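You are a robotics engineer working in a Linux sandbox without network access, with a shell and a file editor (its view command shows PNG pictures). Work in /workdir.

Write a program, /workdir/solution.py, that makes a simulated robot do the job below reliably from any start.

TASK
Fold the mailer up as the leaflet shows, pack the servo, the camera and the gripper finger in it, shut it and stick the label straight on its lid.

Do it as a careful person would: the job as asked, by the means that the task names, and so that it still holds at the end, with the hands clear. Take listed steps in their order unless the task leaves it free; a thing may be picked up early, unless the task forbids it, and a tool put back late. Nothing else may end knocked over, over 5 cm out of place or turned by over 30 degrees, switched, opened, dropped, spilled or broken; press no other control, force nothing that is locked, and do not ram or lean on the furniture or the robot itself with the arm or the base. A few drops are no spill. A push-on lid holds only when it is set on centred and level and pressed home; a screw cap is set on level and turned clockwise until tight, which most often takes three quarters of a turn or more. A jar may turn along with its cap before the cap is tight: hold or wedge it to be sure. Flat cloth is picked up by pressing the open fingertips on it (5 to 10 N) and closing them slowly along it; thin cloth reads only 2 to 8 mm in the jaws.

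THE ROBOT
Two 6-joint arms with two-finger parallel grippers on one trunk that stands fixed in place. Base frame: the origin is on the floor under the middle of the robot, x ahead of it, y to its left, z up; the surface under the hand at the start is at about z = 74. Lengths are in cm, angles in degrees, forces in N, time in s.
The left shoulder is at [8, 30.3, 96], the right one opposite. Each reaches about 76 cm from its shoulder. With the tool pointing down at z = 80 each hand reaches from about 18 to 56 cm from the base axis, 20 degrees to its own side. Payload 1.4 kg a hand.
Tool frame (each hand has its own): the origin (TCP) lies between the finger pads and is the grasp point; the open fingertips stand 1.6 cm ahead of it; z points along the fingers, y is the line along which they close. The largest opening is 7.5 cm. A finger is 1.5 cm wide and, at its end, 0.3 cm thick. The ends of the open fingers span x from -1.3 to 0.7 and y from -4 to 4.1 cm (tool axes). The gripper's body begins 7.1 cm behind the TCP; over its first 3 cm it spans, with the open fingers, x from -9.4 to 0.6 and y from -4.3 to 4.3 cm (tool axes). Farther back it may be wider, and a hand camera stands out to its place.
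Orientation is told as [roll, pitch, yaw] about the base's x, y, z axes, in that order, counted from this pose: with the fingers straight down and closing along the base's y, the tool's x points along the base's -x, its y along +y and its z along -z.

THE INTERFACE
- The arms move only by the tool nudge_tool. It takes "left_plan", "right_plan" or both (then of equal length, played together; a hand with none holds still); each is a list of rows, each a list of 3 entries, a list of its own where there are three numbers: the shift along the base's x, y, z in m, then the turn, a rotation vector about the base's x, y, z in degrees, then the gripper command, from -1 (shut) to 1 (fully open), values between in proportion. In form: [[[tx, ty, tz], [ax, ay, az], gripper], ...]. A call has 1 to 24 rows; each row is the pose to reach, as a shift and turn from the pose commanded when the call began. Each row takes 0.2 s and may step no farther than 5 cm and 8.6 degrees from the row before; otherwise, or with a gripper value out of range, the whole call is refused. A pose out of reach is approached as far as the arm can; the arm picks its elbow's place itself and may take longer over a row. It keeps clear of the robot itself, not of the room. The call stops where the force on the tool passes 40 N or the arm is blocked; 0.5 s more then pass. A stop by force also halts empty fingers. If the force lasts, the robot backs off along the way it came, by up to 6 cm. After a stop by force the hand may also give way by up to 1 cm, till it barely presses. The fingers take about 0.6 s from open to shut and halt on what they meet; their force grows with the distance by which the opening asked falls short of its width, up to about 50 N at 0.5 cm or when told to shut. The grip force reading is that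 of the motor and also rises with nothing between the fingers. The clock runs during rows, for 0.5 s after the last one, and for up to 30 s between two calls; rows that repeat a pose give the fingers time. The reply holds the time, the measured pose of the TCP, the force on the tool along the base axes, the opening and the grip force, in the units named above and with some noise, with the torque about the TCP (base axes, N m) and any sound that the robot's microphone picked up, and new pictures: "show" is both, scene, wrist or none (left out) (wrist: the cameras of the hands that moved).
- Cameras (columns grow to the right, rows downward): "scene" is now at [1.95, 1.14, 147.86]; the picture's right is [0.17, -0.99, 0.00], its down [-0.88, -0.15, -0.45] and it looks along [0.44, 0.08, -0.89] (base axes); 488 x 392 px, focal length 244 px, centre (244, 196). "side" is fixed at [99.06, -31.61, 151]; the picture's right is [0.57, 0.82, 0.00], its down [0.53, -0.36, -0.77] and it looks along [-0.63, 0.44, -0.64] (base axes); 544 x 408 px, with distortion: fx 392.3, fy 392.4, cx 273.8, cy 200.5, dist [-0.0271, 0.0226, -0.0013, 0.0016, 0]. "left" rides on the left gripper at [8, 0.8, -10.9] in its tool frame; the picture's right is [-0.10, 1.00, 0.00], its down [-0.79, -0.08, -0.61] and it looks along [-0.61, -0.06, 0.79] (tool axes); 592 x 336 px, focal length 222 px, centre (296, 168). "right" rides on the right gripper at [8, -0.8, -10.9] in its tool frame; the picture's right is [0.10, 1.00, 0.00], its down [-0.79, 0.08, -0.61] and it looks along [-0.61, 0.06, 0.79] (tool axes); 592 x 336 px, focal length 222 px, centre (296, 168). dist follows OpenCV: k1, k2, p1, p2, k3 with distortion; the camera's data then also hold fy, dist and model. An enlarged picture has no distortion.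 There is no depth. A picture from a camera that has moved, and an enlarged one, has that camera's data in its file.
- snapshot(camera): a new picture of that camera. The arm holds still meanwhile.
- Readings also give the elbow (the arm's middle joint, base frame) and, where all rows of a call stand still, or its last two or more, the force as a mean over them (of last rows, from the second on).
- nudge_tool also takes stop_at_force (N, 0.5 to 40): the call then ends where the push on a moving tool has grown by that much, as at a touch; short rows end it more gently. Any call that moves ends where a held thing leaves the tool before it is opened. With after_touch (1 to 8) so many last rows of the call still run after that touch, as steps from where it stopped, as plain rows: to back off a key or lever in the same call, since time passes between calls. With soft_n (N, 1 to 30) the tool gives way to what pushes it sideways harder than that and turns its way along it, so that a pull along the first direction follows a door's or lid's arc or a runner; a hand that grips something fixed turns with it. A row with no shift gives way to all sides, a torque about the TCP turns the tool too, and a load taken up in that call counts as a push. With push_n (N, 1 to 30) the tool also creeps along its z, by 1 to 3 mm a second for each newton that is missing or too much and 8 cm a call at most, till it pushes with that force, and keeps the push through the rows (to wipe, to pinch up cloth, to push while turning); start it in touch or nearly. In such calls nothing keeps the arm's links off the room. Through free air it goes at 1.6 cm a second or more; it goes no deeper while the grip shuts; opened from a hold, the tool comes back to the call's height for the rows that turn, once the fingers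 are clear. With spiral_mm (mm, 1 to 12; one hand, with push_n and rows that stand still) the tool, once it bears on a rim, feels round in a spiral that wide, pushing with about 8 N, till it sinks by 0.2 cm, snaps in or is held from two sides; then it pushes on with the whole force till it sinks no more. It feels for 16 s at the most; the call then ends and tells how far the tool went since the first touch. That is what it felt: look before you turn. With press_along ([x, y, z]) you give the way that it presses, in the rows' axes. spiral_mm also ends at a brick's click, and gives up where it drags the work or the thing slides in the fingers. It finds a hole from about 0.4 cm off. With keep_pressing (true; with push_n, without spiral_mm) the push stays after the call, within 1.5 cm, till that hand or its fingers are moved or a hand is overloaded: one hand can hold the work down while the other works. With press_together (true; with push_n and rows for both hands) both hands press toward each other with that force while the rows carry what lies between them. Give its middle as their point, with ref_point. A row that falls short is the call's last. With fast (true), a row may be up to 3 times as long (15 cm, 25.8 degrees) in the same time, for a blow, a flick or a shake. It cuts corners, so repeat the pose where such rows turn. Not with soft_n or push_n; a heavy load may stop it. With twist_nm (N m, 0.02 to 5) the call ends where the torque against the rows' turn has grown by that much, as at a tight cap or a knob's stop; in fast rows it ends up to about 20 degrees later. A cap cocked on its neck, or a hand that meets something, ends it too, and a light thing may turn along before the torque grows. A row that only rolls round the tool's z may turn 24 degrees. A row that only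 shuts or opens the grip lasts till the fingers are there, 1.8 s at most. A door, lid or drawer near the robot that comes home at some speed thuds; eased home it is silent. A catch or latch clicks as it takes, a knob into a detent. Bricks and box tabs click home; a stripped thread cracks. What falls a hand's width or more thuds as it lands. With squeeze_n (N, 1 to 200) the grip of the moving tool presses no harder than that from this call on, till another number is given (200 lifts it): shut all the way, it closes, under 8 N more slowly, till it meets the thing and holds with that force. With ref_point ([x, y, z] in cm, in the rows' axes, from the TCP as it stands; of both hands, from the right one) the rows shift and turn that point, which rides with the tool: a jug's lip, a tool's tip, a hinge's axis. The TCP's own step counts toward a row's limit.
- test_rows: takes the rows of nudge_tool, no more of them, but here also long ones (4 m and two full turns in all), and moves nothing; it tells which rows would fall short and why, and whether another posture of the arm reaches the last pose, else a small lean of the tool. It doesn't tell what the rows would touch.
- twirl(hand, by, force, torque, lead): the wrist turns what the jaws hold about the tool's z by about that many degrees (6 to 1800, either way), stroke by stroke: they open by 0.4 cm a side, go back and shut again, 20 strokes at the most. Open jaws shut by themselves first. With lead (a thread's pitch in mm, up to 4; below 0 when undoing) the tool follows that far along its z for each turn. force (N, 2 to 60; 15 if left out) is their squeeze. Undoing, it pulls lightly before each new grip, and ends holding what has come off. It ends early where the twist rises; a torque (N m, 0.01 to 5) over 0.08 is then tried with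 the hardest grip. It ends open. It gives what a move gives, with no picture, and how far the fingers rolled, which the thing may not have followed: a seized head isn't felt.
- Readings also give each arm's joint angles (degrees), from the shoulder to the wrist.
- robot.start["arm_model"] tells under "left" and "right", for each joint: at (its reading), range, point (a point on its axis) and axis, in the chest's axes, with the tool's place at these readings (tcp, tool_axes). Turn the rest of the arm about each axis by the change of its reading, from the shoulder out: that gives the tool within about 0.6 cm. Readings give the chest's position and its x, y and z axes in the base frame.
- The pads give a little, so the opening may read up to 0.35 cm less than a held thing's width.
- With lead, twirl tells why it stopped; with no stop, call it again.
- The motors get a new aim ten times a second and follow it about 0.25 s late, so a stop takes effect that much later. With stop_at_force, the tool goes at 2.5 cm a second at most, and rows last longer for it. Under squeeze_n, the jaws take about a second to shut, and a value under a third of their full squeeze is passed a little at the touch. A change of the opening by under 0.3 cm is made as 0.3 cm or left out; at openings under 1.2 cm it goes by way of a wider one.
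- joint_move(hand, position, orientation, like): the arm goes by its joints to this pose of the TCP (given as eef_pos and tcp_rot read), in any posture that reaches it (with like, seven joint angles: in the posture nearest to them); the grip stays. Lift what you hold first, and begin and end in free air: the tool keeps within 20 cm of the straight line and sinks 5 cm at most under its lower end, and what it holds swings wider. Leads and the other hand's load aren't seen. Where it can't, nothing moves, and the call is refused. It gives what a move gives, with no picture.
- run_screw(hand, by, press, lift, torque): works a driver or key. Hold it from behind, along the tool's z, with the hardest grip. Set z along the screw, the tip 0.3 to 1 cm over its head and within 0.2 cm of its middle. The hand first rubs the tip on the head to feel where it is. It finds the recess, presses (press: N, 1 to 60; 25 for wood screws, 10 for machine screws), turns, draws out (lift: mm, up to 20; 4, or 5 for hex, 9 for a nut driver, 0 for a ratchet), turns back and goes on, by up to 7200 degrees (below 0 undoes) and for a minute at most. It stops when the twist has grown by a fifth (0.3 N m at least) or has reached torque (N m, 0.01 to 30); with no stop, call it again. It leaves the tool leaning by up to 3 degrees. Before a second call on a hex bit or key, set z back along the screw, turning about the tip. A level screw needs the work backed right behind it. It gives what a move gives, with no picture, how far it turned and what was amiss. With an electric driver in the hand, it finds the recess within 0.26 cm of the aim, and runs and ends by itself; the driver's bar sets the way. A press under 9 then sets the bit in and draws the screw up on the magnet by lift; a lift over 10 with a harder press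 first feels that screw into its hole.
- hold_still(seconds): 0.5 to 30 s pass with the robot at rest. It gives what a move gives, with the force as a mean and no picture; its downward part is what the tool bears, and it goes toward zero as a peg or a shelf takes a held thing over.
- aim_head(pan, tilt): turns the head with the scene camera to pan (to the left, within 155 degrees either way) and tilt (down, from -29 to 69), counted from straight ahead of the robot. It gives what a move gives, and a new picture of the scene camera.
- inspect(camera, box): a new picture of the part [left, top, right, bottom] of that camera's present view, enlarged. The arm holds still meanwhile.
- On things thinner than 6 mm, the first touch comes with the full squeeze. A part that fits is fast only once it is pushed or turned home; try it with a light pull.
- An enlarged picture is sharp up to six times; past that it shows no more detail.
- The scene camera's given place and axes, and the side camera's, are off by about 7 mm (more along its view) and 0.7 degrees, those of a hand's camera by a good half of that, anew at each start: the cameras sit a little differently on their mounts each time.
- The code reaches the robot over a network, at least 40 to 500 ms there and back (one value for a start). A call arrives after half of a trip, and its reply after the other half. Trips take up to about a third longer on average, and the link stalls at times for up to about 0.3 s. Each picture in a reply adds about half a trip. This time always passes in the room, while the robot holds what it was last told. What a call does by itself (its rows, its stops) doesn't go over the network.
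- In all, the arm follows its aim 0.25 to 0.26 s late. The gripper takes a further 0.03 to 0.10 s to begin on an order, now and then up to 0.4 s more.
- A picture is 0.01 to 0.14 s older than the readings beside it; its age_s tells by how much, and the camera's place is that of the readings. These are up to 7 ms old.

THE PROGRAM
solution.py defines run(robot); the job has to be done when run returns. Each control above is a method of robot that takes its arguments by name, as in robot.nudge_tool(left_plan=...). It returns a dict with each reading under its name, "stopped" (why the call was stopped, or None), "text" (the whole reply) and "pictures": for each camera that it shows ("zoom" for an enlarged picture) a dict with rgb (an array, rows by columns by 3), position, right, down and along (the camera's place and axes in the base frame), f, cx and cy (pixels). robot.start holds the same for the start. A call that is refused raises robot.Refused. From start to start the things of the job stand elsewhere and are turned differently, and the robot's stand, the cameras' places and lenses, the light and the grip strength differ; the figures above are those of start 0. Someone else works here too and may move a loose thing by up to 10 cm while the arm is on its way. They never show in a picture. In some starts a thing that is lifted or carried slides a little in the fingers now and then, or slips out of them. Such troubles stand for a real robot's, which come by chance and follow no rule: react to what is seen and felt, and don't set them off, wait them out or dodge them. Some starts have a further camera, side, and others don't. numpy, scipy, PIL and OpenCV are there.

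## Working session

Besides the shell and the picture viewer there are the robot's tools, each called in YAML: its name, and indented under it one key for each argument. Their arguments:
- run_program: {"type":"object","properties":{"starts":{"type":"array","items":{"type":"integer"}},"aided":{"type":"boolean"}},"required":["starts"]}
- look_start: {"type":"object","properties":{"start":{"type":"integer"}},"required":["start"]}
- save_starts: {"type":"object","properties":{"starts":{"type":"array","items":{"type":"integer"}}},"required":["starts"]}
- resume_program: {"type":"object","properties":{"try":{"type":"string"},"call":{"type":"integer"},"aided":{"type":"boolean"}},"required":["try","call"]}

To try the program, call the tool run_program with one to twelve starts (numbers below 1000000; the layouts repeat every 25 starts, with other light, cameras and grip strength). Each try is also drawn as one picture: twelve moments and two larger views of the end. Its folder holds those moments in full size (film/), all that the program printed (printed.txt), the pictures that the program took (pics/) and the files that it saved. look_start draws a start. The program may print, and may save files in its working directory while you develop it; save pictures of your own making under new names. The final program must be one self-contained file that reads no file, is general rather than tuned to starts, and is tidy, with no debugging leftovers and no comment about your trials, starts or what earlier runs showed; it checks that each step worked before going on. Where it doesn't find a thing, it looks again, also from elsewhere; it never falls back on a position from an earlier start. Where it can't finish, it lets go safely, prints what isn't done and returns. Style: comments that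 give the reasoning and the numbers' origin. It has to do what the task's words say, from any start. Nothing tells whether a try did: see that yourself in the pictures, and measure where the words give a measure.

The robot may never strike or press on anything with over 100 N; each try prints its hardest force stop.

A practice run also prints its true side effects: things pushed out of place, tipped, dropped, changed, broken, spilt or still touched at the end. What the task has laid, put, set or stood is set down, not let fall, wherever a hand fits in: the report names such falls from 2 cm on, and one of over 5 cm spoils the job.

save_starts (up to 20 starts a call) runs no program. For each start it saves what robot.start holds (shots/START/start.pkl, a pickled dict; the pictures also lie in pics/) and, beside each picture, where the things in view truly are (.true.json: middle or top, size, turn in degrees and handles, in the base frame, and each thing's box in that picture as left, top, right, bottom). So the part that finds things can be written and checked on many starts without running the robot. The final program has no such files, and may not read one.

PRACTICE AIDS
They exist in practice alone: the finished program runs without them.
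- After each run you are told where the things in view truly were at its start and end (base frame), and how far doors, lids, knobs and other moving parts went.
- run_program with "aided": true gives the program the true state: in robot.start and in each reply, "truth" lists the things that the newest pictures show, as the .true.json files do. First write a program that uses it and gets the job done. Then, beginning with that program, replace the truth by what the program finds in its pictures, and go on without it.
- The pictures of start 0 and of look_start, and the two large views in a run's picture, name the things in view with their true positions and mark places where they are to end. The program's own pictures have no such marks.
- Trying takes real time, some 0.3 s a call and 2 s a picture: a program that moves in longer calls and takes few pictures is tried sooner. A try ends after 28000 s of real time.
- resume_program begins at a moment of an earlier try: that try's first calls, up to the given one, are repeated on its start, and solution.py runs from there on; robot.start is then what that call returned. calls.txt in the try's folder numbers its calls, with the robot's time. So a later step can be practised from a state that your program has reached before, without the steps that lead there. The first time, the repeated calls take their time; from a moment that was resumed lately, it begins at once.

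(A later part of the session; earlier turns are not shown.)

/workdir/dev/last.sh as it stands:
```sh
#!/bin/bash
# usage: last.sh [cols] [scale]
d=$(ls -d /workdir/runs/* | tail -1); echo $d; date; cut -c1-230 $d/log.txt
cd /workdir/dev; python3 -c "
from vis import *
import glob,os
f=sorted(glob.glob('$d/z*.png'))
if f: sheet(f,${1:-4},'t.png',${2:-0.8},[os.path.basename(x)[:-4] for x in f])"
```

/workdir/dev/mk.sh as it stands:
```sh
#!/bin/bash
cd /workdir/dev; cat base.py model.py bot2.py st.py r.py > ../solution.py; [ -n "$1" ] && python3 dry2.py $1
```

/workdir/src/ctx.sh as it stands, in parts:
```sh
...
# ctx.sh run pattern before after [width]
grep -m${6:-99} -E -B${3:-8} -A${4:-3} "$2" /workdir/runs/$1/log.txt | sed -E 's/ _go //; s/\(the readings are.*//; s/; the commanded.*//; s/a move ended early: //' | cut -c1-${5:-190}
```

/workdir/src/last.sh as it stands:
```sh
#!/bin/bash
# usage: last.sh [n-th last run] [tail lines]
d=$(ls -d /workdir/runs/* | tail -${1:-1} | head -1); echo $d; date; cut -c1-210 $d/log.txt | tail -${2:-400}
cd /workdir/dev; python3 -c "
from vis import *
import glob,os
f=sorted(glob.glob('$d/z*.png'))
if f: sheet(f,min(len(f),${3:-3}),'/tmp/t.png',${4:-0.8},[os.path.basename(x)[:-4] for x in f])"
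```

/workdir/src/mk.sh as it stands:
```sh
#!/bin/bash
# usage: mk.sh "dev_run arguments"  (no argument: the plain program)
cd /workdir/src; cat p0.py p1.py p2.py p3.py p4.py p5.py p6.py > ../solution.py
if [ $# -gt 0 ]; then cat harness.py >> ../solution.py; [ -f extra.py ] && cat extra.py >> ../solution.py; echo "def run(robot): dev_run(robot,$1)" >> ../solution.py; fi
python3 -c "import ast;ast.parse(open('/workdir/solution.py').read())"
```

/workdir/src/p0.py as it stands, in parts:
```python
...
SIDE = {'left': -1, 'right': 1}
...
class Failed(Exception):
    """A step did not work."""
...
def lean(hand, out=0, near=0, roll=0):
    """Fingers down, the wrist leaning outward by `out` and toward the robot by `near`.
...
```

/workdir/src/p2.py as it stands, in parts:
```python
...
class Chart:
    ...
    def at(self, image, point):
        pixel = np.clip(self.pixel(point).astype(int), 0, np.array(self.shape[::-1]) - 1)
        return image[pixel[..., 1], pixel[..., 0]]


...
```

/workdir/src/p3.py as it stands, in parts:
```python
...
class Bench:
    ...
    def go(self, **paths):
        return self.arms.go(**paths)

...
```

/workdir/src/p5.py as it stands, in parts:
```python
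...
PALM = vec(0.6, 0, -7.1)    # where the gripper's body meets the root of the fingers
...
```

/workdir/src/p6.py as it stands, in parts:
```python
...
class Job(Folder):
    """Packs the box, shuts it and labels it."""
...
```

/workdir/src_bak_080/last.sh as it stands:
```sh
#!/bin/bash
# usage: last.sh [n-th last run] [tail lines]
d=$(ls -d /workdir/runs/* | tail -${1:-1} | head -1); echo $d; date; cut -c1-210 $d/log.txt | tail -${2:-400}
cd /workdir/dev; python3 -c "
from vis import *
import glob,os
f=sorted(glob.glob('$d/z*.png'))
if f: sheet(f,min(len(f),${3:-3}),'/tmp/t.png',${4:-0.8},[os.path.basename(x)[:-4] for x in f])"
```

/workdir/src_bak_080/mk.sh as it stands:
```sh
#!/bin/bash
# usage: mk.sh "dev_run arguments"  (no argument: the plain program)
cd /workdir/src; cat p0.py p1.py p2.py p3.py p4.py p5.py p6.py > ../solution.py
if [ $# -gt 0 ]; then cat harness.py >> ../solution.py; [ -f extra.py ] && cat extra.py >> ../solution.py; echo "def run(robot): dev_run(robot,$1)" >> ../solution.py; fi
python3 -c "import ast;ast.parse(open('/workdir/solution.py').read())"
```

```bash
cd /workdir; sed -n '/=== 8,0/,/=== 8,1/p' runs/082_start133/log.txt | head -16 | cut -c1-200;  echo; sed -n '/=== 9,0/,$p' runs/082_start149/log.txt | head -62 | sed -E 's/\(the readings are.*//; s/; the commanded.*//; s/a move ended early: //; s/the force on the tool passed its limit/LIM/' | cut -c1-170
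```

```text
=== 8,0 folding the right side call 179 t 401 17:00:26
180   l[-19.0,-2.9,14.1] e[0,0.1,0.1] F[0,2,-1] g3.50 r[18.9,-2.9,14.1] e[-0.1,0.1,0.1] F[1,1,0] g3.50  
181 LOOK [ 38.8  -3.2 -92.9] err [ 0.6 -0.   0.1] n 275  {'B': 0}
182   r[9.5,8.8,9.3] e[0.1,0,0.1] F[1,-4,1] g3.50  
183 LOOK [ 38.8  -3.2 -92.9] err [ 0.6 -0.   0.1] n 249  
184   r[9.4,9.6,4.4] e[0,0.1,0.1] F[0,-3,0] g3.50  
185   r[9.5,9.6,4.5] e[0.1,0.1,0.2] F[-1,-1,0] g0.21  
186   r[9.6,5.6,5.4] e[0.2,-0.3,0] F[1,0,6] g0.21  MAI(38.3,-2.8,0.1,-94) B=41 
187   l[-9.4,5.5,10.9] e[0,0.3,0.4] F[-1,-2,1] g3.50  
188   l[-9.8,5.6,5.4] e[-0.3,-0.2,0] F[-1,-1,1] g3.50  
189   l[-9.7,5.8,5.4] e[-0.3,0,-0.1] F[1,-1,2] g0.21  
190   l[-9.8,5.8,5.4] e[-0.3,-0.1,-0.1] F[1,1,5] g0.21 r[9.6,5.6,5.4] e[0.2,-0.3,-0.1] F[0,0,0] g3.01  
191   r[19.0,-3.0,14.1] e[0,0,0.1] F[1,2,0] g3.50  
192   l[-8.8,1.3,4.0] e[0.6,-0.6,0.6] F[0,-3,16] g0.21  MAI(36.8,-3.6,0.9,-100,t6) B=84 Lfe=102 
193   l[-8.7,1.3,3.8] e[0.8,-0.6,0.5] F[1,-2,22] g0.21  Lo=3 Lbe=96 
=== 8,1 folding the right side call 193 t 428 17:01:35

=== 9,0 folding the left side call 170 t 348 17:00:34
=== 9,1 folding the left side call 170 t 348 17:00:34
171   l[-24.4,-1.7,9.8] e[-0.1,-0.2,-0.2] F[1,1,2] g5.00  
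172 LOOK [ 38.6  -2.  -95.4] err [ 0.1 -0.1 -0.4] n 193  {'Lo': 0}
173   l[-18.8,-1.8,2.5] e[0.1,-0.3,-0.2] F[0,1,0] g5.00  
174   l[-18.7,-1.7,3.1] e[0.1,-0.2,0] F[2,-1,-2] g0.20  Li=53 Lt=4 Lo=3 
175   l[-10.9,-1.6,10.5] e[0.1,-0.1,-0.2] F[-5,-1,-1] g0.20  Li=19 Lt=-2 Lo=80 
176   l[-9.6,-1.5,10.6] e[0.7,0,-0.1] F[-3,0,-1] g0.20  Li=17 Lo=88 
177   l[-14.9,-1.6,9.2] e[0.2,-0.1,-0.3] F[1,1,-2] g0.20  Li=30 Lo=54 
178   l[-15.0,-1.7,9.5] e[0.1,-0.2,-0.1] F[1,0,0] g2.99  Li=33 Lo=46 
179   l[-15.3,-1.5,14.6] e[0.3,0,0.1] F[1,0,-2] g2.99  
=== 9,2 folding the left side call 179 t 362 17:01:29
180   l[-20.9,2.8,7.4] e[-0.1,0,-0.2] F[1,1,1] g2.50  Lo=42 
181   l[-12.7,3.3,8.6] e[0.6,0.5,1.1] F[0,1,-1] g6.21  Li=45 Lt=2 Lo=79 
182   l[-11.1,2.9,8.2] e[0.5,0.1,0.6] F[-2,-1,1] g6.49  Li=52 Lo=85 
183   l[-8.3,2.6,7.7] e[0.9,-0.2,0.4] F[-1,0,3] g6.10  Li=64 Lt=7 Lo=90 
184   l[-8.0,3.0,6.9] e[0,0.2,0.4] F[-3,0,2] g6.10  Li=72 
185   l[-7.8,3.2,6.0] e[-0.2,0.4,0.3] F[-5,-2,3] g5.63  Li=88 Lt=12 
186   l[-7.8,3.0,5.0] e[-0.1,0.2,0.3] F[-4,-1,3] g4.96  Li=110 Lt=8 
187   l[-8.1,3.1,4.1] e[0,0.3,0.3] F[-3,-1,3] g4.00  Li=126 
188   l[-8.6,3.0,3.3] e[0,0.2,0.1] F[-3,-2,6] g2.82  Li=135 Lt=19 
189   l[-9.0,3.0,3.0] e[0.1,0.2,0.3] F[-3,-1,5] g1.92  Li=130 Lt=35 
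=== 9,3 folding the left side call 189 t 376 17:02:21
193   l[-9.3,-3.6,8.0] e[0.2,-0.4,0.7] F[-2,-7,22] g1.65  Li=124 Lt=46 
196   l[-9.8,4.0,3.5] e[-0.1,0,0] F[0,0,1] g0.85  MAI(38.8,-2.1,0.3,-95,t1) Li=118 Lt=62 stopped in row 12 (left hand): LIM at 48 N 
199   l[-9.7,4.0,3.7] e[0,0,0] F[-1,0,3] g0.85  MAI(38.8,-2.2,0.4,-96,t3) stopped in row 15 (left hand): LIM at 48 N 
202   l[-9.6,4.1,3.8] e[0,0,0] F[-1,-1,2] g0.87  stopped in row 16 (left hand): LIM at 49 N 
205   l[-9.5,4.2,3.8] e[0,0,0] F[-1,0,2] g0.87  MAI(38.7,-2.4,0.5,-98,t3) stopped in row 16 (left hand): LIM at 44 N 
208   l[-9.4,4.3,3.8] e[0,0,0] F[0,0,4] g0.87  stopped in row 17 (left hand): LIM at 46 N 
211   l[-9.4,4.4,4.0] e[0,0,0] F[0,-1,1] g0.88  stopped in row 17 (left hand): LIM at 46 N 
214   l[-9.3,4.5,4.1] e[-0.1,0,0] F[-1,0,2] g0.88  MAI(38.9,-2.5,0.7,-98,t5) stopped in row 16 (left hand): LIM at 46 N 
217   l[-9.3,4.6,4.1] e[-0.1,0,0] F[-2,0,1] g0.88  Lt=64 stopped in row 16 (left hand): LIM at 45 N 
220   l[-9.3,4.7,4.2] e[0,0,0] F[0,1,3] g0.88  stopped in row 16 (left hand): LIM at 42 N 
222   l[-9.4,-3.1,7.7] e[0.1,0.1,0.6] F[-4,-2,23] g0.88  MAI(38.9,-2.7,0.6,-100,t3) Li=115 Ri=93 Rt=88 
223   l[-9.4,-3.1,7.6] e[0.1,0.1,0.5] F[-3,-1,25] g0.88  
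224   l[-9.4,-3.1,7.5] e[0.1,0.1,0.4] F[-2,-3,24] g0.88  
225   l[-9.3,-3.1,7.6] e[0.2,0.1,0.5] F[-2,-2,24] g0.88  Lt=68 
226   l[-9.4,-3.3,7.5] e[0.1,-0.1,0.4] F[-2,-1,25] g0.88  Li=111 
227   l[-9.4,-3.2,7.5] e[0.1,0,0.4] F[-1,-2,25] g0.88  
228   l[-9.4,-3.2,7.6] e[0.1,0,0.5] F[-1,-1,25] g0.90  Lt=71 
229   l[-9.1,-3.1,7.6] e[0.4,0.1,0.5] F[-1,0,21] g1.50  Li=109 
230   l[-8.7,-2.6,8.2] e[0.8,0.6,0.7] F[1,0,0] g2.50  Li=101 Lt=61 
FAILED Failed("the left wall's tabs did not click home")
231   l[-8.3,5.0,4.0] e[0.1,0.1,0.2] F[0,-1,-1] g3.71  Lt=54 
232   r[10.5,-0.3,3.7] e[0.1,0,0] F[2,0,0] g2.06  MAI(38.9,-2.3,0.2,-99) Li=96 Lt=50 Rt=84 Lo=87 
233   l[-8.6,0.8,6.7] e[0,0.1,0] F[1,2,-2] g3.71  MAI(36.6,-1.8,1.4,-88,t7) Lt=47 
234   l[-8.5,0.6,12.7] e[0,-0.2,0] F[0,-1,0] g3.71  MAI(38.7,-2.6,0.1,-100) Li=74 Ri=96 Lt=40 
235   r[10.1,-2.7,8.4] e[0,-0.1,0.1] F[0,0,-2] g2.06  
236   r[10.1,-2.6,14.4] e[0,-0.1,0.1] F[0,1,-1] g2.06  Lo=52 
237   l[-38.9,-17.2,25.6] e[-0.3,0.1,-0.4] F[1,-1,-1] g00 r[37.2,-10,25.9] e[0.1,0.1,-0.1] F[0,0,-1] g00  
=== 9,0 folding the left side call 237 t 473 17:07:49
=== 9,1 folding the left side call 237 t 473 17:07:49
238   l[-24.4,-1.7,10] e[-0.1,-0.2,0] F[0,1,1] g4.98  
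239 LOOK [  38.8   -2.7 -100.7] err [ 0.1 -0.1 -0.7] n 171 moved {'Lo': 49}
240   l[-24.3,-1.9,10.1] e[0,-0.2,0.1] F[1,-2,-1] g4.98  
241 LOOK [  38.8   -2.8 -100.7] err [ 0.1 -0.2 -0.7] n 172  {'Lo': 48}
242   l[-15.4,-1.6,14.5] e[0.1,-0.1,0] F[-1,-1,1] g2.98  
=== 9,2 folding the left side call 242 t 480 17:07:59
243   l[-20.8,2.7,7.2] e[-0.1,-0.1,-0.4] F[1,-1,1] g2.58  
244   l[-12.6,2.8,8.0] e[0.7,0,0.5] F[0,0,-1] g6.19  
245   l[-10.8,2.6,7.8] e[0.8,-0.2,0.2] F[0,-1,0] g6.48  MAI(38.5,-3.5,0.2,-100) 
246   l[-8.4,2.5,7.4] e[0.8,-0.3,0.1] F[-1,-1,2] g6.09  MAI(37.5,-6.5,0.2,-102) Lo=47 
```

```bash
cd /workdir; for d in runs/082_start1{29,32,35,39,46} runs/081_start1{01,03,04,06,12,20,21}; do echo "## $d"; for k in 8,3 9,3; do awk -v k="=== $k" 'index($0,k){f=1;print "  -",substr(p,index(p,"] g")+8);next} /^===/{f=0} f{print} {p=$0}' $d/log.txt | sed -E 's/ _go //; s/\(the readings are.*//; s/; the commanded.*//; s/the force on the tool passed its limit/LIM/; s/^[0-9]+ +[lr]\[[^]]*\] e\[[^]]*\]//; s/MAI\([^)]*\)//; s/stopped in row/S/; s/\((left|right) hand\)://; s/heard: *//; s/F\[[^,]*,[^,]*,([^]]*)\]/\1N/; s/ +/ /g' | cut -c1-60 | tr '\n' '|' | cut -c1-420; echo; done; done
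```

```text
## runs/082_start129
 - Rt=38 Ri=120 | 20N g2.08 Lfe=89 Rt=44 Ri=117 | 19N g2.24 Rt=48 Ri=113 | 1N g1.03 Rt=56 Ri=121 S 17 the arm was blocked| -1N g0.92 Rt=66 Ri=113 S 1 the arm was blocked| 16N g0.97 Rt=86 Ri=95 | 16N g0.95 Lfe=92 Rt=91 Ri=90 | 18N g1.54 | 0N g2.46 |

 - Lt=35 Li=130 | 19N g1.65 Lt=44 Li=125 | 22N g0.92 Lt=91 Li=89 click, click| 20N g0.92 | 22N g1.54 Lfe=90 | -1N g2.54 |

## runs/082_start132
 - Rt=32 | 22N g2.24 Ri=117 Rt=40 Lfe=88 Lbe=89 | 17N g2.41 Ri=113 Rt=46 | 1N g1.12 Ri=122 Rt=54 S 17 the arm was blocked| 19N g0.92 Ri=112 Rt=68 | 17N g0.95 Ri=98 Rt=82 click, click| 18N g0.95 Ri=90 Rt=91 | 18N g1.56 | 1N g2.55 |

 - Li=130 Lt=37 | 19N g1.70 Li=127 Lt=42 | 22N g0.92 Li=89 Lt=91 click, click| 20N g0.95 | 21N g1.53 | -2N g2.55 |

## runs/082_start135
 - Rt=30 Ro=90 | 18N g2.59 Ri=117 Rt=36 | 24N g3.42 Ri=111 | 23N g2.84 Rt=41 | 22N g2.23 Rt=48 | 24N g1.42 Ri=114 Rt=59 | 22N g0.94 Rt=67 | 23N g0.95 Ri=110 Rt=70 | 20N g0.97 Ri=102 Rt=78 | 21N g0.95 Ri=90 Rt=90 click, click| 20N g0.95 | 20N g1.55 | -1N g2.56 |

 - Li=129 Lt=39 | 22N g1.55 Li=113 Lt=60 | 0N g0.92 Li=89 Lt=91 click, click S 13 LIM at 44 N | 3N g0.90 S 17 LIM at 43 N | 23N g1.51 | 0N g2.52 |

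## runs/082_start139
 - Ri=120 Rt=36 | 20N g2.09 Ri=117 Rt=43 Lfe=88 | 19N g2.30 Ri=113 Rt=47 | 17N g1.55 Rt=56 | 0N g0.90 Ri=118 Rt=61 S 17 the arm was blocked| 19N g0.94 Ri=106 Rt=74 Lfe=91 | 16N g0.94 Ri=90 Rt=90 click, click| 17N g0.94 | 18N g1.55 | -1N g2.56 |

 - Li=128 Lt=41 | 21N g1.58 Li=119 Lt=52 | 23N g0.90 Li=89 Lt=91 click, click| 3N g0.90 S 9 LIM at 40 N | 26N g1.51 | 2N g2.52 |

## runs/082_start146
 - Rt=30 | 23N g2.20 Rt=40 Lfe=89 | 20N g2.72 Ri=113 Lbe=88 | 1N g1.36 Ri=123 Rt=49 S 17 the arm was blocked| 1N g0.92 Ri=118 Rt=62 S 1 the arm was blocked| 19N g0.96 Ri=105 Rt=76 | 17N g0.96 Ri=90 Rt=91 Lfe=92 click, click| 18N g0.96 | 18N g1.52 | -1N g2.52 |

 - Lt=34 Li=131 | 18N g1.52 Lt=60 Li=112 | 1N g0.88 Lt=91 Li=90 click, click S 21 LIM at 44 N | 2N g0.88 S 17 LIM at 42 N | 26N g1.52 | -1N g2.52 |

## runs/081_start101
 - Rt=32 | 22N g2.22 Rt=41 Lfe=90 | 19N g2.30 Ri=114 Rt=46 | 19N g1.58 Rt=55 | 19N g0.99 Ri=118 Rt=61 | 1N g0.94 Ri=109 Rt=71 | 18N g0.94 Ri=90 Rt=90 Lfe=92 | 13N g1.55 | 0N g2.54 |

 - Lt=35 Li=130 | 21N g1.74 Lt=45 Li=124 | 1N g0.90 Lt=84 Li=96 | 26N g1.50 Lt=91 Li=90 | -1N g2.51 Lfe=90 |

## runs/081_start103
 - Ri=120 Rt=34 | 22N g2.02 Lfe=90 Ri=117 Rt=44 | 22N g1.93 Ri=113 Rt=52 | 20N g1.01 Ri=118 Rt=62 | 16N g0.99 Ri=109 Rt=71 | 0N g0.97 Ri=96 Rt=84 | 13N g1.47 | -1N g2.48 |

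 - Li=130 Lt=36 | 21N g1.74 Li=115 Lt=55 | 22N g0.97 Li=89 Lt=92 click, click| 18N g1.53 | -1N g2.52 |

## runs/081_start104
 - Rt=33 | 25N g2.13 Lfe=85 Rt=43 | 20N g2.58 Ri=113 | 17N g2.01 Rt=51 | 21N g1.14 Rt=61 Ri=118 | 20N g1.06 Rt=66 Ri=114 | 17N g1.06 Rt=75 Ri=106 | 15N g1.10 Rt=85 Ri=96 click, click| 12N g1.44 Ri=93 | -2N g2.47 |

 - Lt=38 Li=128 | 16N g1.71 Lt=71 Li=100 | 25N g1.03 Li=109 | 20N g0.99 Lt=91 Li=90 click, click| 17N g1.48 | -1N g2.47 |

## runs/081_start106
 - Rt=33 | 25N g2.07 Rt=42 Lbe=95 | 18N g2.09 Ri=113 Rt=50 | 20N g1.19 Ri=116 Rt=60 Rbe=90 | 15N g1.01 Ri=113 Rt=67 | 16N g1.01 Ri=104 Rt=76 | 15N g1.01 Ri=95 Rt=86 click, click| 13N g1.49 | -2N g2.50 |

 - Lt=40 Li=128 | 21N g1.66 Lt=45 Li=125 | 24N g0.94 Lt=91 Li=89 click, click| 18N g1.55 | 0N g2.54 |

## runs/081_start112
 - Ri=120 Rt=37 | 20N g2.00 Lfe=89 Ri=116 Rt=46 | 17N g1.83 Ri=113 Rt=54 | 19N g0.97 Ri=119 Rt=61 | 16N g0.98 Ri=114 Rt=66 | 0N g0.92 | 16N g0.95 Ri=94 Rt=87 | 13N g1.46 | -2N g2.45 |

 - Li=132 Lt=32 | 18N g1.67 Li=127 Lt=42 | 18N g0.94 Li=90 Lt=91 click, click| 17N g1.54 | 0N g2.53 |

## runs/081_start120
 - Ri=121 Rt=37 | 22N g1.89 Lfe=90 Ri=117 Rt=46 Lbe=90 | 22N g1.71 Ri=113 Rt=55 Rbe=90 | 20N g0.98 Ri=117 Rt=63 | 0N g0.94 Ri=111 Rt=69 | 18N g0.94 Ri=94 Rt=86 | 14N g1.46 | 1N g2.46 |

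 - Li=128 Lt=40 | 20N g1.66 Li=125 Lt=44 | 19N g0.94 Li=89 Lt=91 click, click| 15N g1.54 | 0N g2.54 |

## runs/081_start121
 - Ri=122 Rt=37 | 23N g1.95 Ri=117 Rt=45 Lfe=88 | 19N g2.12 Ri=113 Rt=48 | 19N g1.25 Ri=121 Rt=54 | -1N g0.93 Ri=118 Rt=62 | 17N g0.95 Ri=107 Rt=73 | 16N g0.95 Ri=90 Rt=91 click, click| 14N g1.45 | -1N g2.45 |

 - Lt=38 Li=129 | 19N g1.55 Lt=48 Li=123 | 2N g0.90 Lt=91 Li=90 | 25N g1.52 | 0N g2.52 |
```

View /workdir/runs/082_start149/film.png

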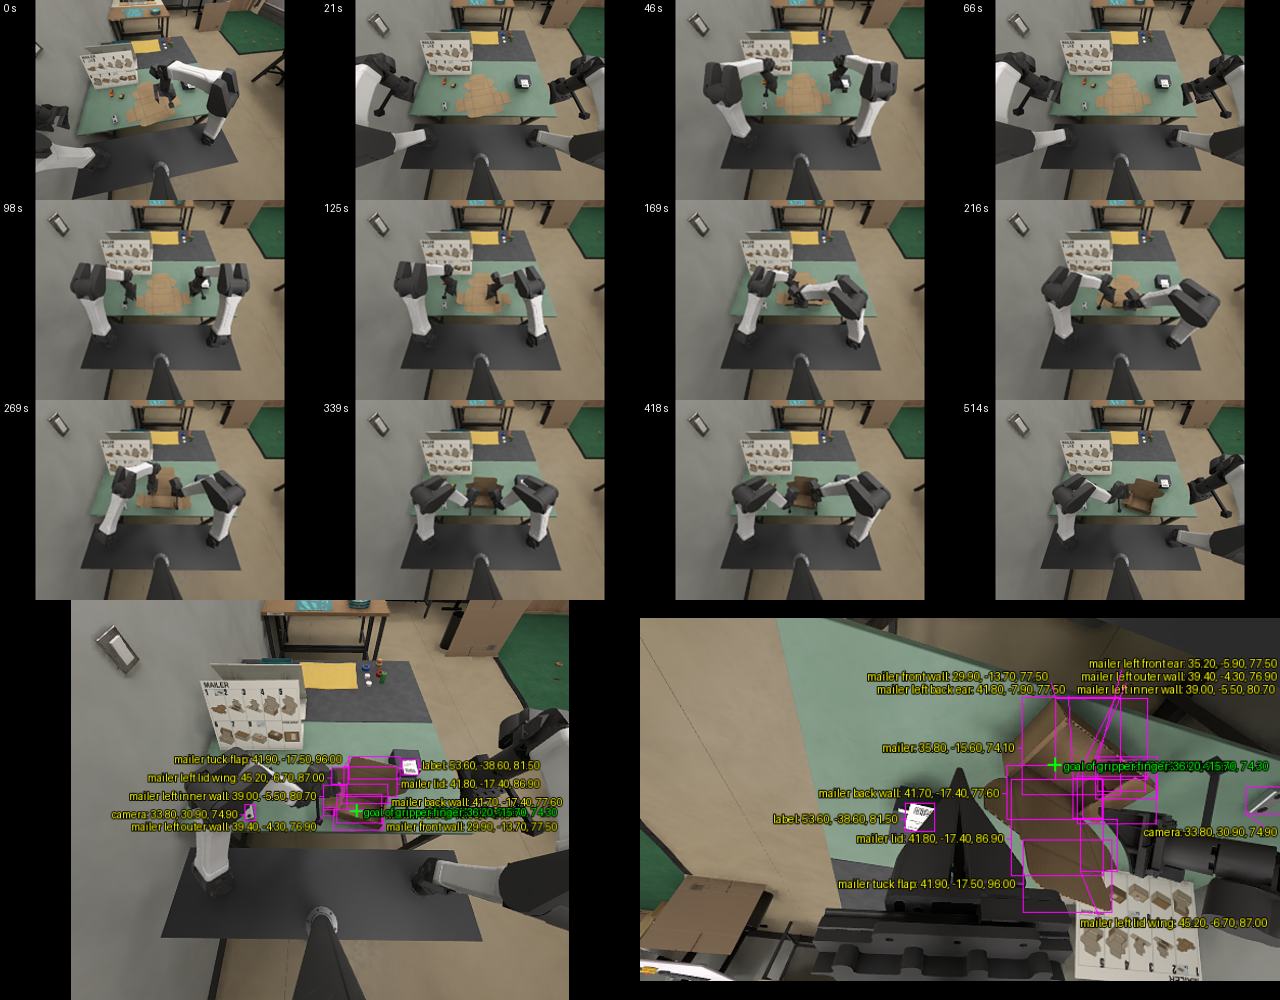

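```bash
cd /workdir/src; cat > extra.py <<'E'
def seat(self, hand):
    s = SIDE[hand]
    def palm(z, gap, push, near=54):
        return self.at([s * 9.5, -3.2, z], lean(hand, 0, near), gap, [-s, 0, -push], PALM)
    self.arms.heard = ''
    self.go(**{hand: palm(7.3, 1.7, 10, 52)}, step=0.5, hold=1)
    for i in range(5):
        with suppress(Stopped):
            self.go(**{hand: palm(7.3, 0, 20)}, ramp=3, hold=4, options=dict(squeeze_n=13))
        with suppress(Stopped):
            self.go(**{hand: [palm(7.1, 1.25, 22), palm(7.1, 1.25, 30)]}, ramp=3, hold=3)
        with suppress(Stopped):
            self.go(**{hand: [palm(7.1, 1.25, 28, near) for near in (54, 50, 58, 50, 58, 54)]}, swing=3, ramp=3)
        if 'click' in self.arms.heard: break
    self.go(**{hand: palm(7.5, 2.5, 0)}, ramp=5, options=dict(squeeze_n=200))
    raise Failed('end')
Job.seat_inner_wall=seat
E
./mk.sh "resume=('082_start149',(9,3))"; sed -n '/=== 17,0/,$p' ../runs/082_start146/log.txt | cut -c1-200 | head -50
```

```text
=== 17,0 sticking the label on call 412 t 690 17:15:24
414 LABEL 0.98 [ 39.5 -47.9 -77.8] 81.50 ([40.0, -48.2, 81.5], -77.0)
415   r[48.2,-12.4,12.2] e[0.2,-0.2,-0.4] F[1,0,0] g4.00  
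416 LABEL 0.95 [ 39.4 -47.9 -77.1] 82.01 ([40.0, -48.2, 81.5], -77.0)
417   r[47.9,-11.4,7.6] e[-0.1,-0.2,-0.3] F[0,0,1] g4.00  
418   r[47.8,-10.9,7.9] e[-0.1,0.1,0] F[0,0,1] g4.00  
419   r[47.6,-9.1,7.8] e[-0.1,0,-0.1] F[0,-1,-1] g4.00  LAB(40.1,-48.1,7.9,-77,t17) 
420   r[47.7,-8.2,9.9] e[0.1,0.2,0.4] F[1,1,-2] g4.00  LAB(40.5,-48.0,8.9,-77,t53) 
421   r[48.0,-9.9,9.0] e[0.2,0.1,0.6] F[0,0,0] g00  LAB(43.9,-48.8,7.6,-89,t1) 
422   r[47.1,-6.9,14.0] e[-0.2,0.1,0] F[0,1,-1] g00  
423   r[47.0,-7.0,18.0] e[-0.3,0.1,0] F[-2,-1,-1] g00  
=== 17,1 sticking the label on call 423 t 707 17:15:56
424   r[18.1,-3.2,17.7] e[0.1,-0.2,-0.3] F[1,-2,0] g00  
425 LOOK [ 43.3  -0.1 -85.7] err [-0.4  0.2 -0.7] n 153  
426   l[-11.1,4.9,13.9] e[-0.1,-0.1,0] F[-1,-4,-1] g00 r[2.5,-1.7,12.8] e[0,0.1,-0.1] F[1,0,1] g00  
427 LOOK [ 43.3  -0.1 -85.6] err [-0.4  0.2 -0.6] n 95  
428   r[2.7,-1.9,11.5] e[0.2,-0.1,0] F[0,0,0] g00  
429 LABEL 0.00 [ 43.8  -2.6 -85.6] 84.34 ([43.9, -48.8, 81.6], -89.0)
429 LABEL 0.02 [ 43.2  -2.7 -84.1] 84.34 ([43.9, -48.8, 81.6], -89.0)
429 LABEL 0.01 [ 44.   -3.1 -86. ] 84.34 ([43.9, -48.8, 81.6], -89.0)
FAILED Failed('the label is not in the hand')
430   l[-11.1,4.9,13.9] e[0,0,0] F[-1,-1,0] g1.20  
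431   r[2.8,-2.0,11.3] e[0.1,-0.1,-0.1] F[1,0,1] g1.20  
432   l[-13.7,5.0,17.8] e[-0.1,-0.3,-0.4] F[1,0,0] g1.20  
433   l[-13.7,5.1,24.0] e[-0.1,-0.2,-0.2] F[0,-1,-1] g1.20  
434   r[2.7,-6.4,13.3] e[0,0.1,-0.1] F[-1,1,-2] g1.20  
435   r[2.8,-6.7,19.4] e[0.1,-0.2,0] F[-1,1,0] g1.20  
436   l[-39.5,-15.5,26.1] e[-0.1,-0.2,0.1] F[0,1,0] g00 r[36.3,-21.3,25.9] e[-0.1,-0.1,-0.1] F[-1,-1,-2] g00  
=== 17,0 sticking the label on call 436 t 724 17:16:24
438 LABEL 0.43 [ 42.4 -47.6   0.5] 81.50 ([43.9, -48.8, 81.6], -89.0)
439   r[36.3,-21.3,25.9] e[0,-0.1,-0.1] F[0,-1,-1] g00  
442 LABEL 0.43 [ 42.5 -47.5   0.6] 81.50 ([43.9, -48.8, 81.6], -89.0)
443   r[36.3,-21.2,25.8] e[0,0,-0.2] F[0,0,-1] g00  
446 LABEL 0.11 [ 43.2 -47.7  14. ] 81.50 ([43.9, -48.8, 81.6], -89.0)
447   r[36.3,-21.1,25.9] e[0,0,-0.1] F[0,-1,0] g00  
FAILED Failed('the label is not to be seen')
449   l[-39.5,-15.8,26.1] e[0,-0.2,0] F[-1,1,0] g1.20  
450   r[36.4,-21.1,25.8] e[0,0,0] F[-1,-1,0] g1.20  
451   l[-39.5,-15.5,26.0] e[-0.1,-0.2,0] F[-1,-1,1] g00 r[36.4,-21.2,26.3] e[0.1,0,0.3] F[0,0,1] g00  
=== 17,0 sticking the label on call 451 t 736 17:16:49
453 LABEL 0.14 [ 44.  -48.2  23.3] 81.50 ([43.9, -48.8, 81.6], -89.0)
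454   r[36.4,-21.2,26.3] e[0.1,0,0.3] F[-1,1,0] g00  
457 LABEL 0.43 [ 42.5 -47.5   0.5] 81.50 ([43.9, -48.8, 81.6], -89.0)
458   r[36.4,-21.2,26.3] e[0.1,0,0.3] F[0,1,0] g00  
461 LABEL 0.14 [ 43.2 -47.7  13.3] 81.50 ([43.9, -48.8, 81.6], -89.0)
462   r[36.4,-21.1,26.3] e[0.1,0,0.3] F[0,1,1] g00  
FAILED Failed('the label is not to be seen')

STATE flap=88 lid=91 Rw=89 Lw=89 Ri=91 B=91 Rt=89 Ro=90 Rfe=90 Rbe=90 Lbe=90 F=89 Lfe=90 Lo=90 Lt=89 Li=90
```

resume_program:
  try: "082_start149"
  call: 189
  aided: true

```text
start 149: the program ran to its end; ended at 399 s after 11 calls; force stops 0; side effects: spares box right side is still touched; spares box right inner is still touched; spares box left side is still touched; spares box left roll is still touched; picture: runs/083_start149/film.png
truly, at the start (base frame, cm): mailer middle [39.1, -2.2, 74.1], turned -78.0 degrees; servo middle [55.0, 25.8, 74.9], turned 162.0 degrees; mailer inside top [39.5, -2.1, 74.3], turned -78.0 degrees; camera middle [33.8, 30.9, 74.9], turned 19.0 degrees; gripper finger middle [60.8, 35.9, 74.9], turned 12.0 degrees; label middle [53.6, -38.6, 81.5], turned -93.0 degrees; mailer front wall middle [29.8, -4.2, 74.1], turned to 0.0 degrees (shut 90.0, open 0.0); mailer right front ear middle [32.5, -16.1, 74.1], turned to -0.0 degrees (shut 90.0, open 0.0); mailer right outer wall middle [41.9, -15.1, 74.1], turned to 0.0 degrees (shut 90.0, open 0.0); mailer right wall top middle [42.7, -18.8, 74.1], turned to 0.0 degrees (shut 90.0, open 0.0); mailer left front ear middle [27.3, 7.8, 74.1], turned to -0.0 degrees (shut 90.0, open 0.0); mailer right inner wall middle [43.5, -22.3, 74.1], turned to 0.0 degrees (shut 90.0, open 0.0); mailer back wall middle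 [48.5, -0.1, 74.1], turned to -0.0 degrees (shut 90.0, open 0.0); mailer right back ear middle [50.9, -12.1, 74.1], turned to 0.0 degrees (shut 90.0, open 0.0); mailer left outer wall middle [36.3, 10.8, 74.1], turned to 0.0 degrees (shut 90.0, open 0.0); mailer left wall top middle [35.5, 14.4, 74.1], turned to 0.0 degrees (shut 90.0, open 0.0)
truly, at the end (base frame, cm): mailer middle [38.6, -2.2, 74.1], turned -96.0 degrees; servo middle [55.0, 25.8, 74.9], turned 162.0 degrees; mailer inside top [39.0, -2.2, 74.3], turned -96.0 degrees; camera middle [33.8, 30.9, 74.9], turned 19.0 degrees; gripper finger middle [60.8, 35.9, 74.9], turned 12.0 degrees; label middle [53.6, -38.6, 81.5], turned -93.0 degrees; mailer left back ear middle [43.0, 6.9, 77.5], turned to 89.5 degrees (shut 90.0, open 0.0); mailer right inner wall middle [37.7, -11.3, 77.6], turned to 89.7 degrees (shut 90.0, open 0.0); mailer right outer wall middle [37.7, -12.0, 77.6], turned to 90.1 degrees (shut 90.0, open 0.0); mailer right wall top middle [37.7, -11.6, 80.9], turned to 90.7 degrees (shut 90.0, open 0.0); mailer left inner wall middle [39.5, 6.9, 77.6], turned to 88.4 degrees (shut 90.0, open 0.0); mailer left outer wall middle [39.6, 7.6, 77.6], turned to 89.6 degrees (shut 90.0, open 0.0); mailer right front ear middle [34.3, -11.3, 77.5], turned to 89.7 degrees (shut 90.0, open 0.0); mailer right back ear middle [41.1, -12.0, 77.5], turned to 89.7 degrees (shut 90.0, open 0.0); mailer left wall top middle [39.6, 7.3, 80.9], turned to 91.0 degrees (shut 90.0, open 0.0); mailer left front ear middle [36.1, 7.6, 77.5], turned to 89.5 degrees (shut 90.0, open 0.0)
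truly, parts that move: mailer front wall turns from 90 (shut) to 0 (open) degrees: 0 at the start, 0 to 142.7 on the way, 87.8 at the end; mailer right front ear turns from 90 (shut) to 0 (open) degrees: -0 at the start, -16.5 to 172 on the way, 89.7 at the end; mailer right outer wall turns from 90 (shut) to 0 (open) degrees: 0 at the start, -0.1 to 90.4 on the way, 90.1 at the end; mailer right wall top turns from 90 (shut) to 0 (open) degrees: 0 at the start, -2.3 to 91.1 on the way, 90.7 at the end; mailer left front ear turns from 90 (shut) to 0 (open) degrees: -0 at the start, -16.5 to 172 on the way, 89.5 at the end; mailer right inner wall turns from 90 (shut) to 0 (open) degrees: 0 at the start, 0 to 119.7 on the way, 89.7 at the end; mailer back wall turns from 90 (shut) to 0 (open) degrees: -0 at the start, -0 to 91.2 on the way, 90.4 at the end; mailer right back ear turns from 90 (shut) to 0 (open) degrees: 0 at the start, 0 to 172 on the way, 89.7 at the end
STOP Failed('end')
```

```bash
cd /workdir/src; ./last.sh
```

```text
/workdir/runs/083_start149
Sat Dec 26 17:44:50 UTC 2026
=== 9,3 folding the left side call 189 t 0 17:42:17
193   l[-9.4,-3.6,8.0] e[0.1,-0.4,0.7] F[-2,-7,22] g1.65  MAI(38.6,-2.1,0.1,-95) SER(55.0,25.8,0.9,162) CAM(33.8,30.9,0.9,19) GRI(60.8,35.9,0.9,12) LAB(53.6,-38.6,7.5,-93) Ri=90 Ro=90 Lbe=90 Rt=91 Li=125 Lo=90 
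194   l[-9.8,-3.8,7.4] e[-0.3,-0.6,0.1] F[0,-3,28] g0.87  Li=117 Lt=63 
195   l[-9.9,-4.1,7.0] e[-0.4,-0.9,-0.1] F[-1,-6,36] g1.28  Li=106 Lt=70 
196   l[-9.7,-3.7,7.2] e[-0.2,-0.5,0.1] F[-2,-6,27] g1.14  
197   l[-9.7,-3.4,7.6] e[-0.2,-0.2,0.3] F[-3,-7,20] g0.92  Li=109 
198   l[-9.8,-3.8,6.8] e[-0.3,-0.6,-0.3] F[-1,-5,32] g1.22  Li=90 Lt=91 heard: click, click
199   l[-9.8,-3.7,6.9] e[-0.3,-0.5,-0.2] F[0,-3,27] g1.22  
200   l[-9.0,-3.0,7.8] e[0.5,0.2,0.3] F[0,-2,1] g2.52  
FAILED Failed('end')

STATE Ri=90 Ro=90 Lbe=90 Rt=91 Li=88 Lo=90 Rfe=90 Rbe=90 Lt=91 Lfe=90
```

```bash
cd /workdir/src; cat > extra.py <<'E'
def seat(self, hand):
    s = SIDE[hand]
    def palm(z, gap, push, near=54):
        return self.at([s * 9.5, -3.2, z], lean(hand, 0, near), gap, [-s, 0, -push], PALM)
    self.arms.heard = ''
    self.go(**{hand: palm(7.3, 1.7, 10, 52)}, step=0.5, hold=1)
    for i in range(9):
        clicked='click' in self.arms.heard
        with suppress(Stopped):
            self.go(**{hand: [palm(7.3, 0, 21, near) for near in (54, 49, 59, 54)]}, ramp=3, swing=3, options=dict(squeeze_n=13))
        with suppress(Stopped):
            self.go(**{hand: [palm(7.2, 1.25, 22), palm(7.2, 1.25, 29)]}, ramp=3, hold=3)
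        if clicked: break
    self.go(**{hand: palm(7.5, 2.5, 0)}, ramp=5, options=dict(squeeze_n=200))
    raise Failed('end')
Job.seat_inner_wall=seat
E
./mk.sh "resume=('082_start135',(8,3))"; grep "=== 8,3" ../runs/082_start135/log.txt
```

```text
=== 8,3 folding the right side call 215 t 391 17:01:39
```

resume_program:
  try: "082_start135"
  call: 215
  aided: true

```text
start 135: the program crashed; ended at 391 s after 0 calls; force stops 0; side effects: spares box left back ear is still touched; spares box right side is still touched; spares box right inner is still touched; picture: runs/084_start135/film.png
truly, at the start (base frame, cm): mailer middle [32.6, 8.5, 74.1], turned -93.0 degrees; servo middle [49.4, 40.3, 74.9], turned -25.0 degrees; mailer inside top [33.0, 8.5, 74.3], turned -93.0 degrees; camera middle [38.3, 40.7, 74.9], turned -82.0 degrees; gripper finger middle [40.2, 51.2, 74.9], turned 104.0 degrees; label middle [28.5, -27.2, 81.5], turned -120.0 degrees; mailer right front ear middle [22.7, -3.3, 74.1], turned to -0.0 degrees (shut 90.0, open 0.0); mailer right outer wall middle [32.0, -4.7, 74.1], turned to 0.0 degrees (shut 90.0, open 0.0); mailer right wall top middle [31.9, -8.4, 74.1], turned to 0.0 degrees (shut 90.0, open 0.0); mailer front wall middle [23.1, 9.0, 74.1], turned to 0.0 degrees (shut 90.0, open 0.0); mailer right inner wall middle [31.7, -12.1, 74.1], turned to 0.0 degrees (shut 90.0, open 0.0); mailer right back ear middle [41.5, -4.1, 74.1], turned to 0.0 degrees (shut 90.0, open 0.0); mailer back wall middle [42.2, 8.1, 74.1], turned to -0.0 degrees (shut 90.0, open 0.0); mailer left front ear middle [23.8, 21.2, 74.1], turned to -0.0 degrees (shut 90.0, open 0.0); mailer left outer wall middle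 [33.2, 21.8, 74.1], turned to 0.0 degrees (shut 90.0, open 0.0); mailer right lid wing middle [51.1, -3.5, 74.1], turned to 0.0 degrees (shut 90.0, open 0.0)
truly, at the end (base frame, cm): mailer middle [38.2, 8.8, 74.1], turned -97.0 degrees; servo middle [49.4, 40.3, 74.9], turned -25.0 degrees; mailer inside top [38.6, 8.7, 74.3], turned -97.0 degrees; camera middle [38.8, 41.9, 74.9], turned 179.0 degrees; gripper finger middle [40.2, 51.2, 74.9], turned 104.0 degrees; label middle [28.5, -27.2, 81.5], turned -120.0 degrees; mailer left back ear middle [42.7, 17.7, 77.3], turned to 91.1 degrees (shut 90.0, open 0.0); mailer right inner wall middle [37.3, 1.2, 78.8], turned to 115.4 degrees (shut 90.0, open 0.0); mailer right outer wall middle [37.0, -1.0, 77.6], turned to 90.0 degrees (shut 90.0, open 0.0); mailer right back ear middle [40.3, -1.0, 77.3], turned to 90.2 degrees (shut 90.0, open 0.0); mailer right wall top middle [37.0, -0.8, 81.3], turned to 30.2 degrees (shut 90.0, open 0.0); mailer left outer wall middle [39.9, 21.9, 74.2], turned to 0.1 degrees (shut 90.0, open 0.0); mailer right front ear middle [32.7, -0.1, 78.0], turned to 89.6 degrees (shut 90.0, open 0.0); mailer left front ear middle [35.1, 18.7, 78.0], turned to 90.9 degrees (shut 90.0, open 0.0); mailer left wall top middle [40.3, 25.6, 74.2], turned to 0.7 degrees (shut 90.0, open 0.0); mailer back wall middle [44.3, 8.0, 77.6], turned to 91.4 degrees (shut 90.0, open 0.0)
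truly, parts that move: mailer right front ear turns from 90 (shut) to 0 (open) degrees: -0 at the start, -13.9 to 172 on the way, 89.6 at the end; mailer right outer wall turns from 90 (shut) to 0 (open) degrees: 0 at the start, -0.1 to 90.4 on the way, 90 at the end; mailer right wall top turns from 90 (shut) to 0 (open) degrees: 0 at the start, -1.6 to 30.2 on the way, 30.2 at the end; mailer front wall turns from 90 (shut) to 0 (open) degrees: 0 at the start, 0 to 141.8 on the way, 72.9 at the end; mailer right inner wall turns from 90 (shut) to 0 (open) degrees: 0 at the start, 0 to 115.4 on the way, 115.4 at the end; mailer right back ear turns from 90 (shut) to 0 (open) degrees: 0 at the start, 0 to 172 on the way, 90.2 at the end; mailer back wall turns from 90 (shut) to 0 (open) degrees: -0 at the start, -0.1 to 92.2 on the way, 91.4 at the end; mailer left front ear turns from 90 (shut) to 0 (open) degrees: -0 at the start, -13.9 to 172 on the way, 90.9 at the end
Traceback (most recent call last):
  File "solution.py", line 2139, in run
    def run(robot): dev_run(robot,resume=('082_start135',(8,3)))
                    ~~~~~~~^^^^^^^^^^^^^^^^^^^^^^^^^^^^^^^^^^^^^
  File "solution.py", line 2083, in dev_run
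    states=pickle.load(open(f'/workdir/runs/{resume[0]}/states.pkl','rb')); states={key(k):v for k,v in states.items()}; first=key(resume[1]); n,blob=states[first]; states={k:v for k,v in states.items() if k<=first}
                                                                                                                                                      ~~~~~~^^^^^^^
KeyError: (8, 3)
```

```bash
cd /workdir/src; ./last.sh | cut -c1-150; grep -h "LABEL" ../runs/08[12]_*/log.txt | awk '$7>81.6 && $7<83 || $7<81.4 && $7>81' | cut -c1-120;  grep -h -A6 "LABEL.*(\[.*81.5\]" ../runs/082_start1{29,32}/log.txt | grep -v "^--" | tail -22 | cut -c1-140
```

```text
/workdir/runs/084_start135
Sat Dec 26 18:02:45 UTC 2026
377   r[40.8,0.6,7.7] e[-0.1,-0.3,-0.1] F[-1,0,0] g4.00  
378   r[40.9,1.0,7.8] e[0,0,0] F[-1,-1,1] g4.00  
379   r[41.7,2.9,7.8] e[0,0.1,0] F[-1,-1,0] g4.00  
380   r[41.8,3.2,9.1] e[-0.2,-0.2,-0.3] F[-1,-2,0] g4.02  LAB(53.3,-42.4,8.1,-105) 
381   r[41.4,2.3,8.5] e[0.1,0.3,0.2] F[1,2,1] g03  LAB(53.2,-42.4,8.7,-106) 
382   r[42.4,4.7,13.8] e[-0.1,-0.1,-0.1] F[1,0,-1] g03  LAB(54.3,-42.7,11.6,-106,t61) 
16 LABEL 1.00 [  43.5  -38.1 -122.7] 81.50 ([43.8, -38.1, 81.5], -123.0)
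=== 2,0 laying the blank straight call 16 t 21 16:47:29
17   l[-18.6,14.9,7.4] e[-0.1,-0.1,0] F[-1,1,0] g6.49  
18 SPOT servo 3.60 [ 43.4  19.6 100. ] err [-0.6  0.  -1. ]
19   l[-18.6,14.7,3.2] e[0,-0.2,-0.1] F[0,0,1] g6.49  
20 SPOT servo 3.54 [ 43.4  19.5 100. ] err [-0.6 -0.1 -1. ]
21   l[-18.4,14.8,0.4] e[0.1,0,-0.1] F[-1,-2,1] g6.49  
353 LABEL 1.00 [  43.3  -38.1 -122.8] 81.50 ([43.8, -38.1, 81.5], -123.0)
354   r[34.8,-6.7,12.5] e[0,-0.1,-0.1] F[1,0,1] g4.01  
355 LABEL 0.96 [  43.   -38.  -122.3] 81.66 ([43.8, -38.1, 81.5], -123.0)
356   r[35.3,-6.1,7.4] e[-0.1,0,-0.1] F[0,-1,0] g4.01  
357   r[35.4,-6.1,7.5] e[-0.1,-0.2,-0.1] F[0,-1,0] g4.01  
358   r[36.7,-4.4,7.6] e[0,0,0] F[-1,-2,0] g4.01  
359   r[36.9,-4.0,9.0] e[-0.2,-0.2,-0.1] F[0,-1,0] g4.01  LAB(43.9,-38.2,8.2,-123) 
360   r[36.3,-4.5,8.6] e[0.2,0.6,0.5] F[1,3,0] g03  LAB(44.3,-38.4,8.7,-123,t1) 
361   r[37.9,-2.8,13.6] e[0,-0.1,-0.1] F[0,0,0] g03  LAB(44.8,-39.0,11.5,-122,t60) 
```

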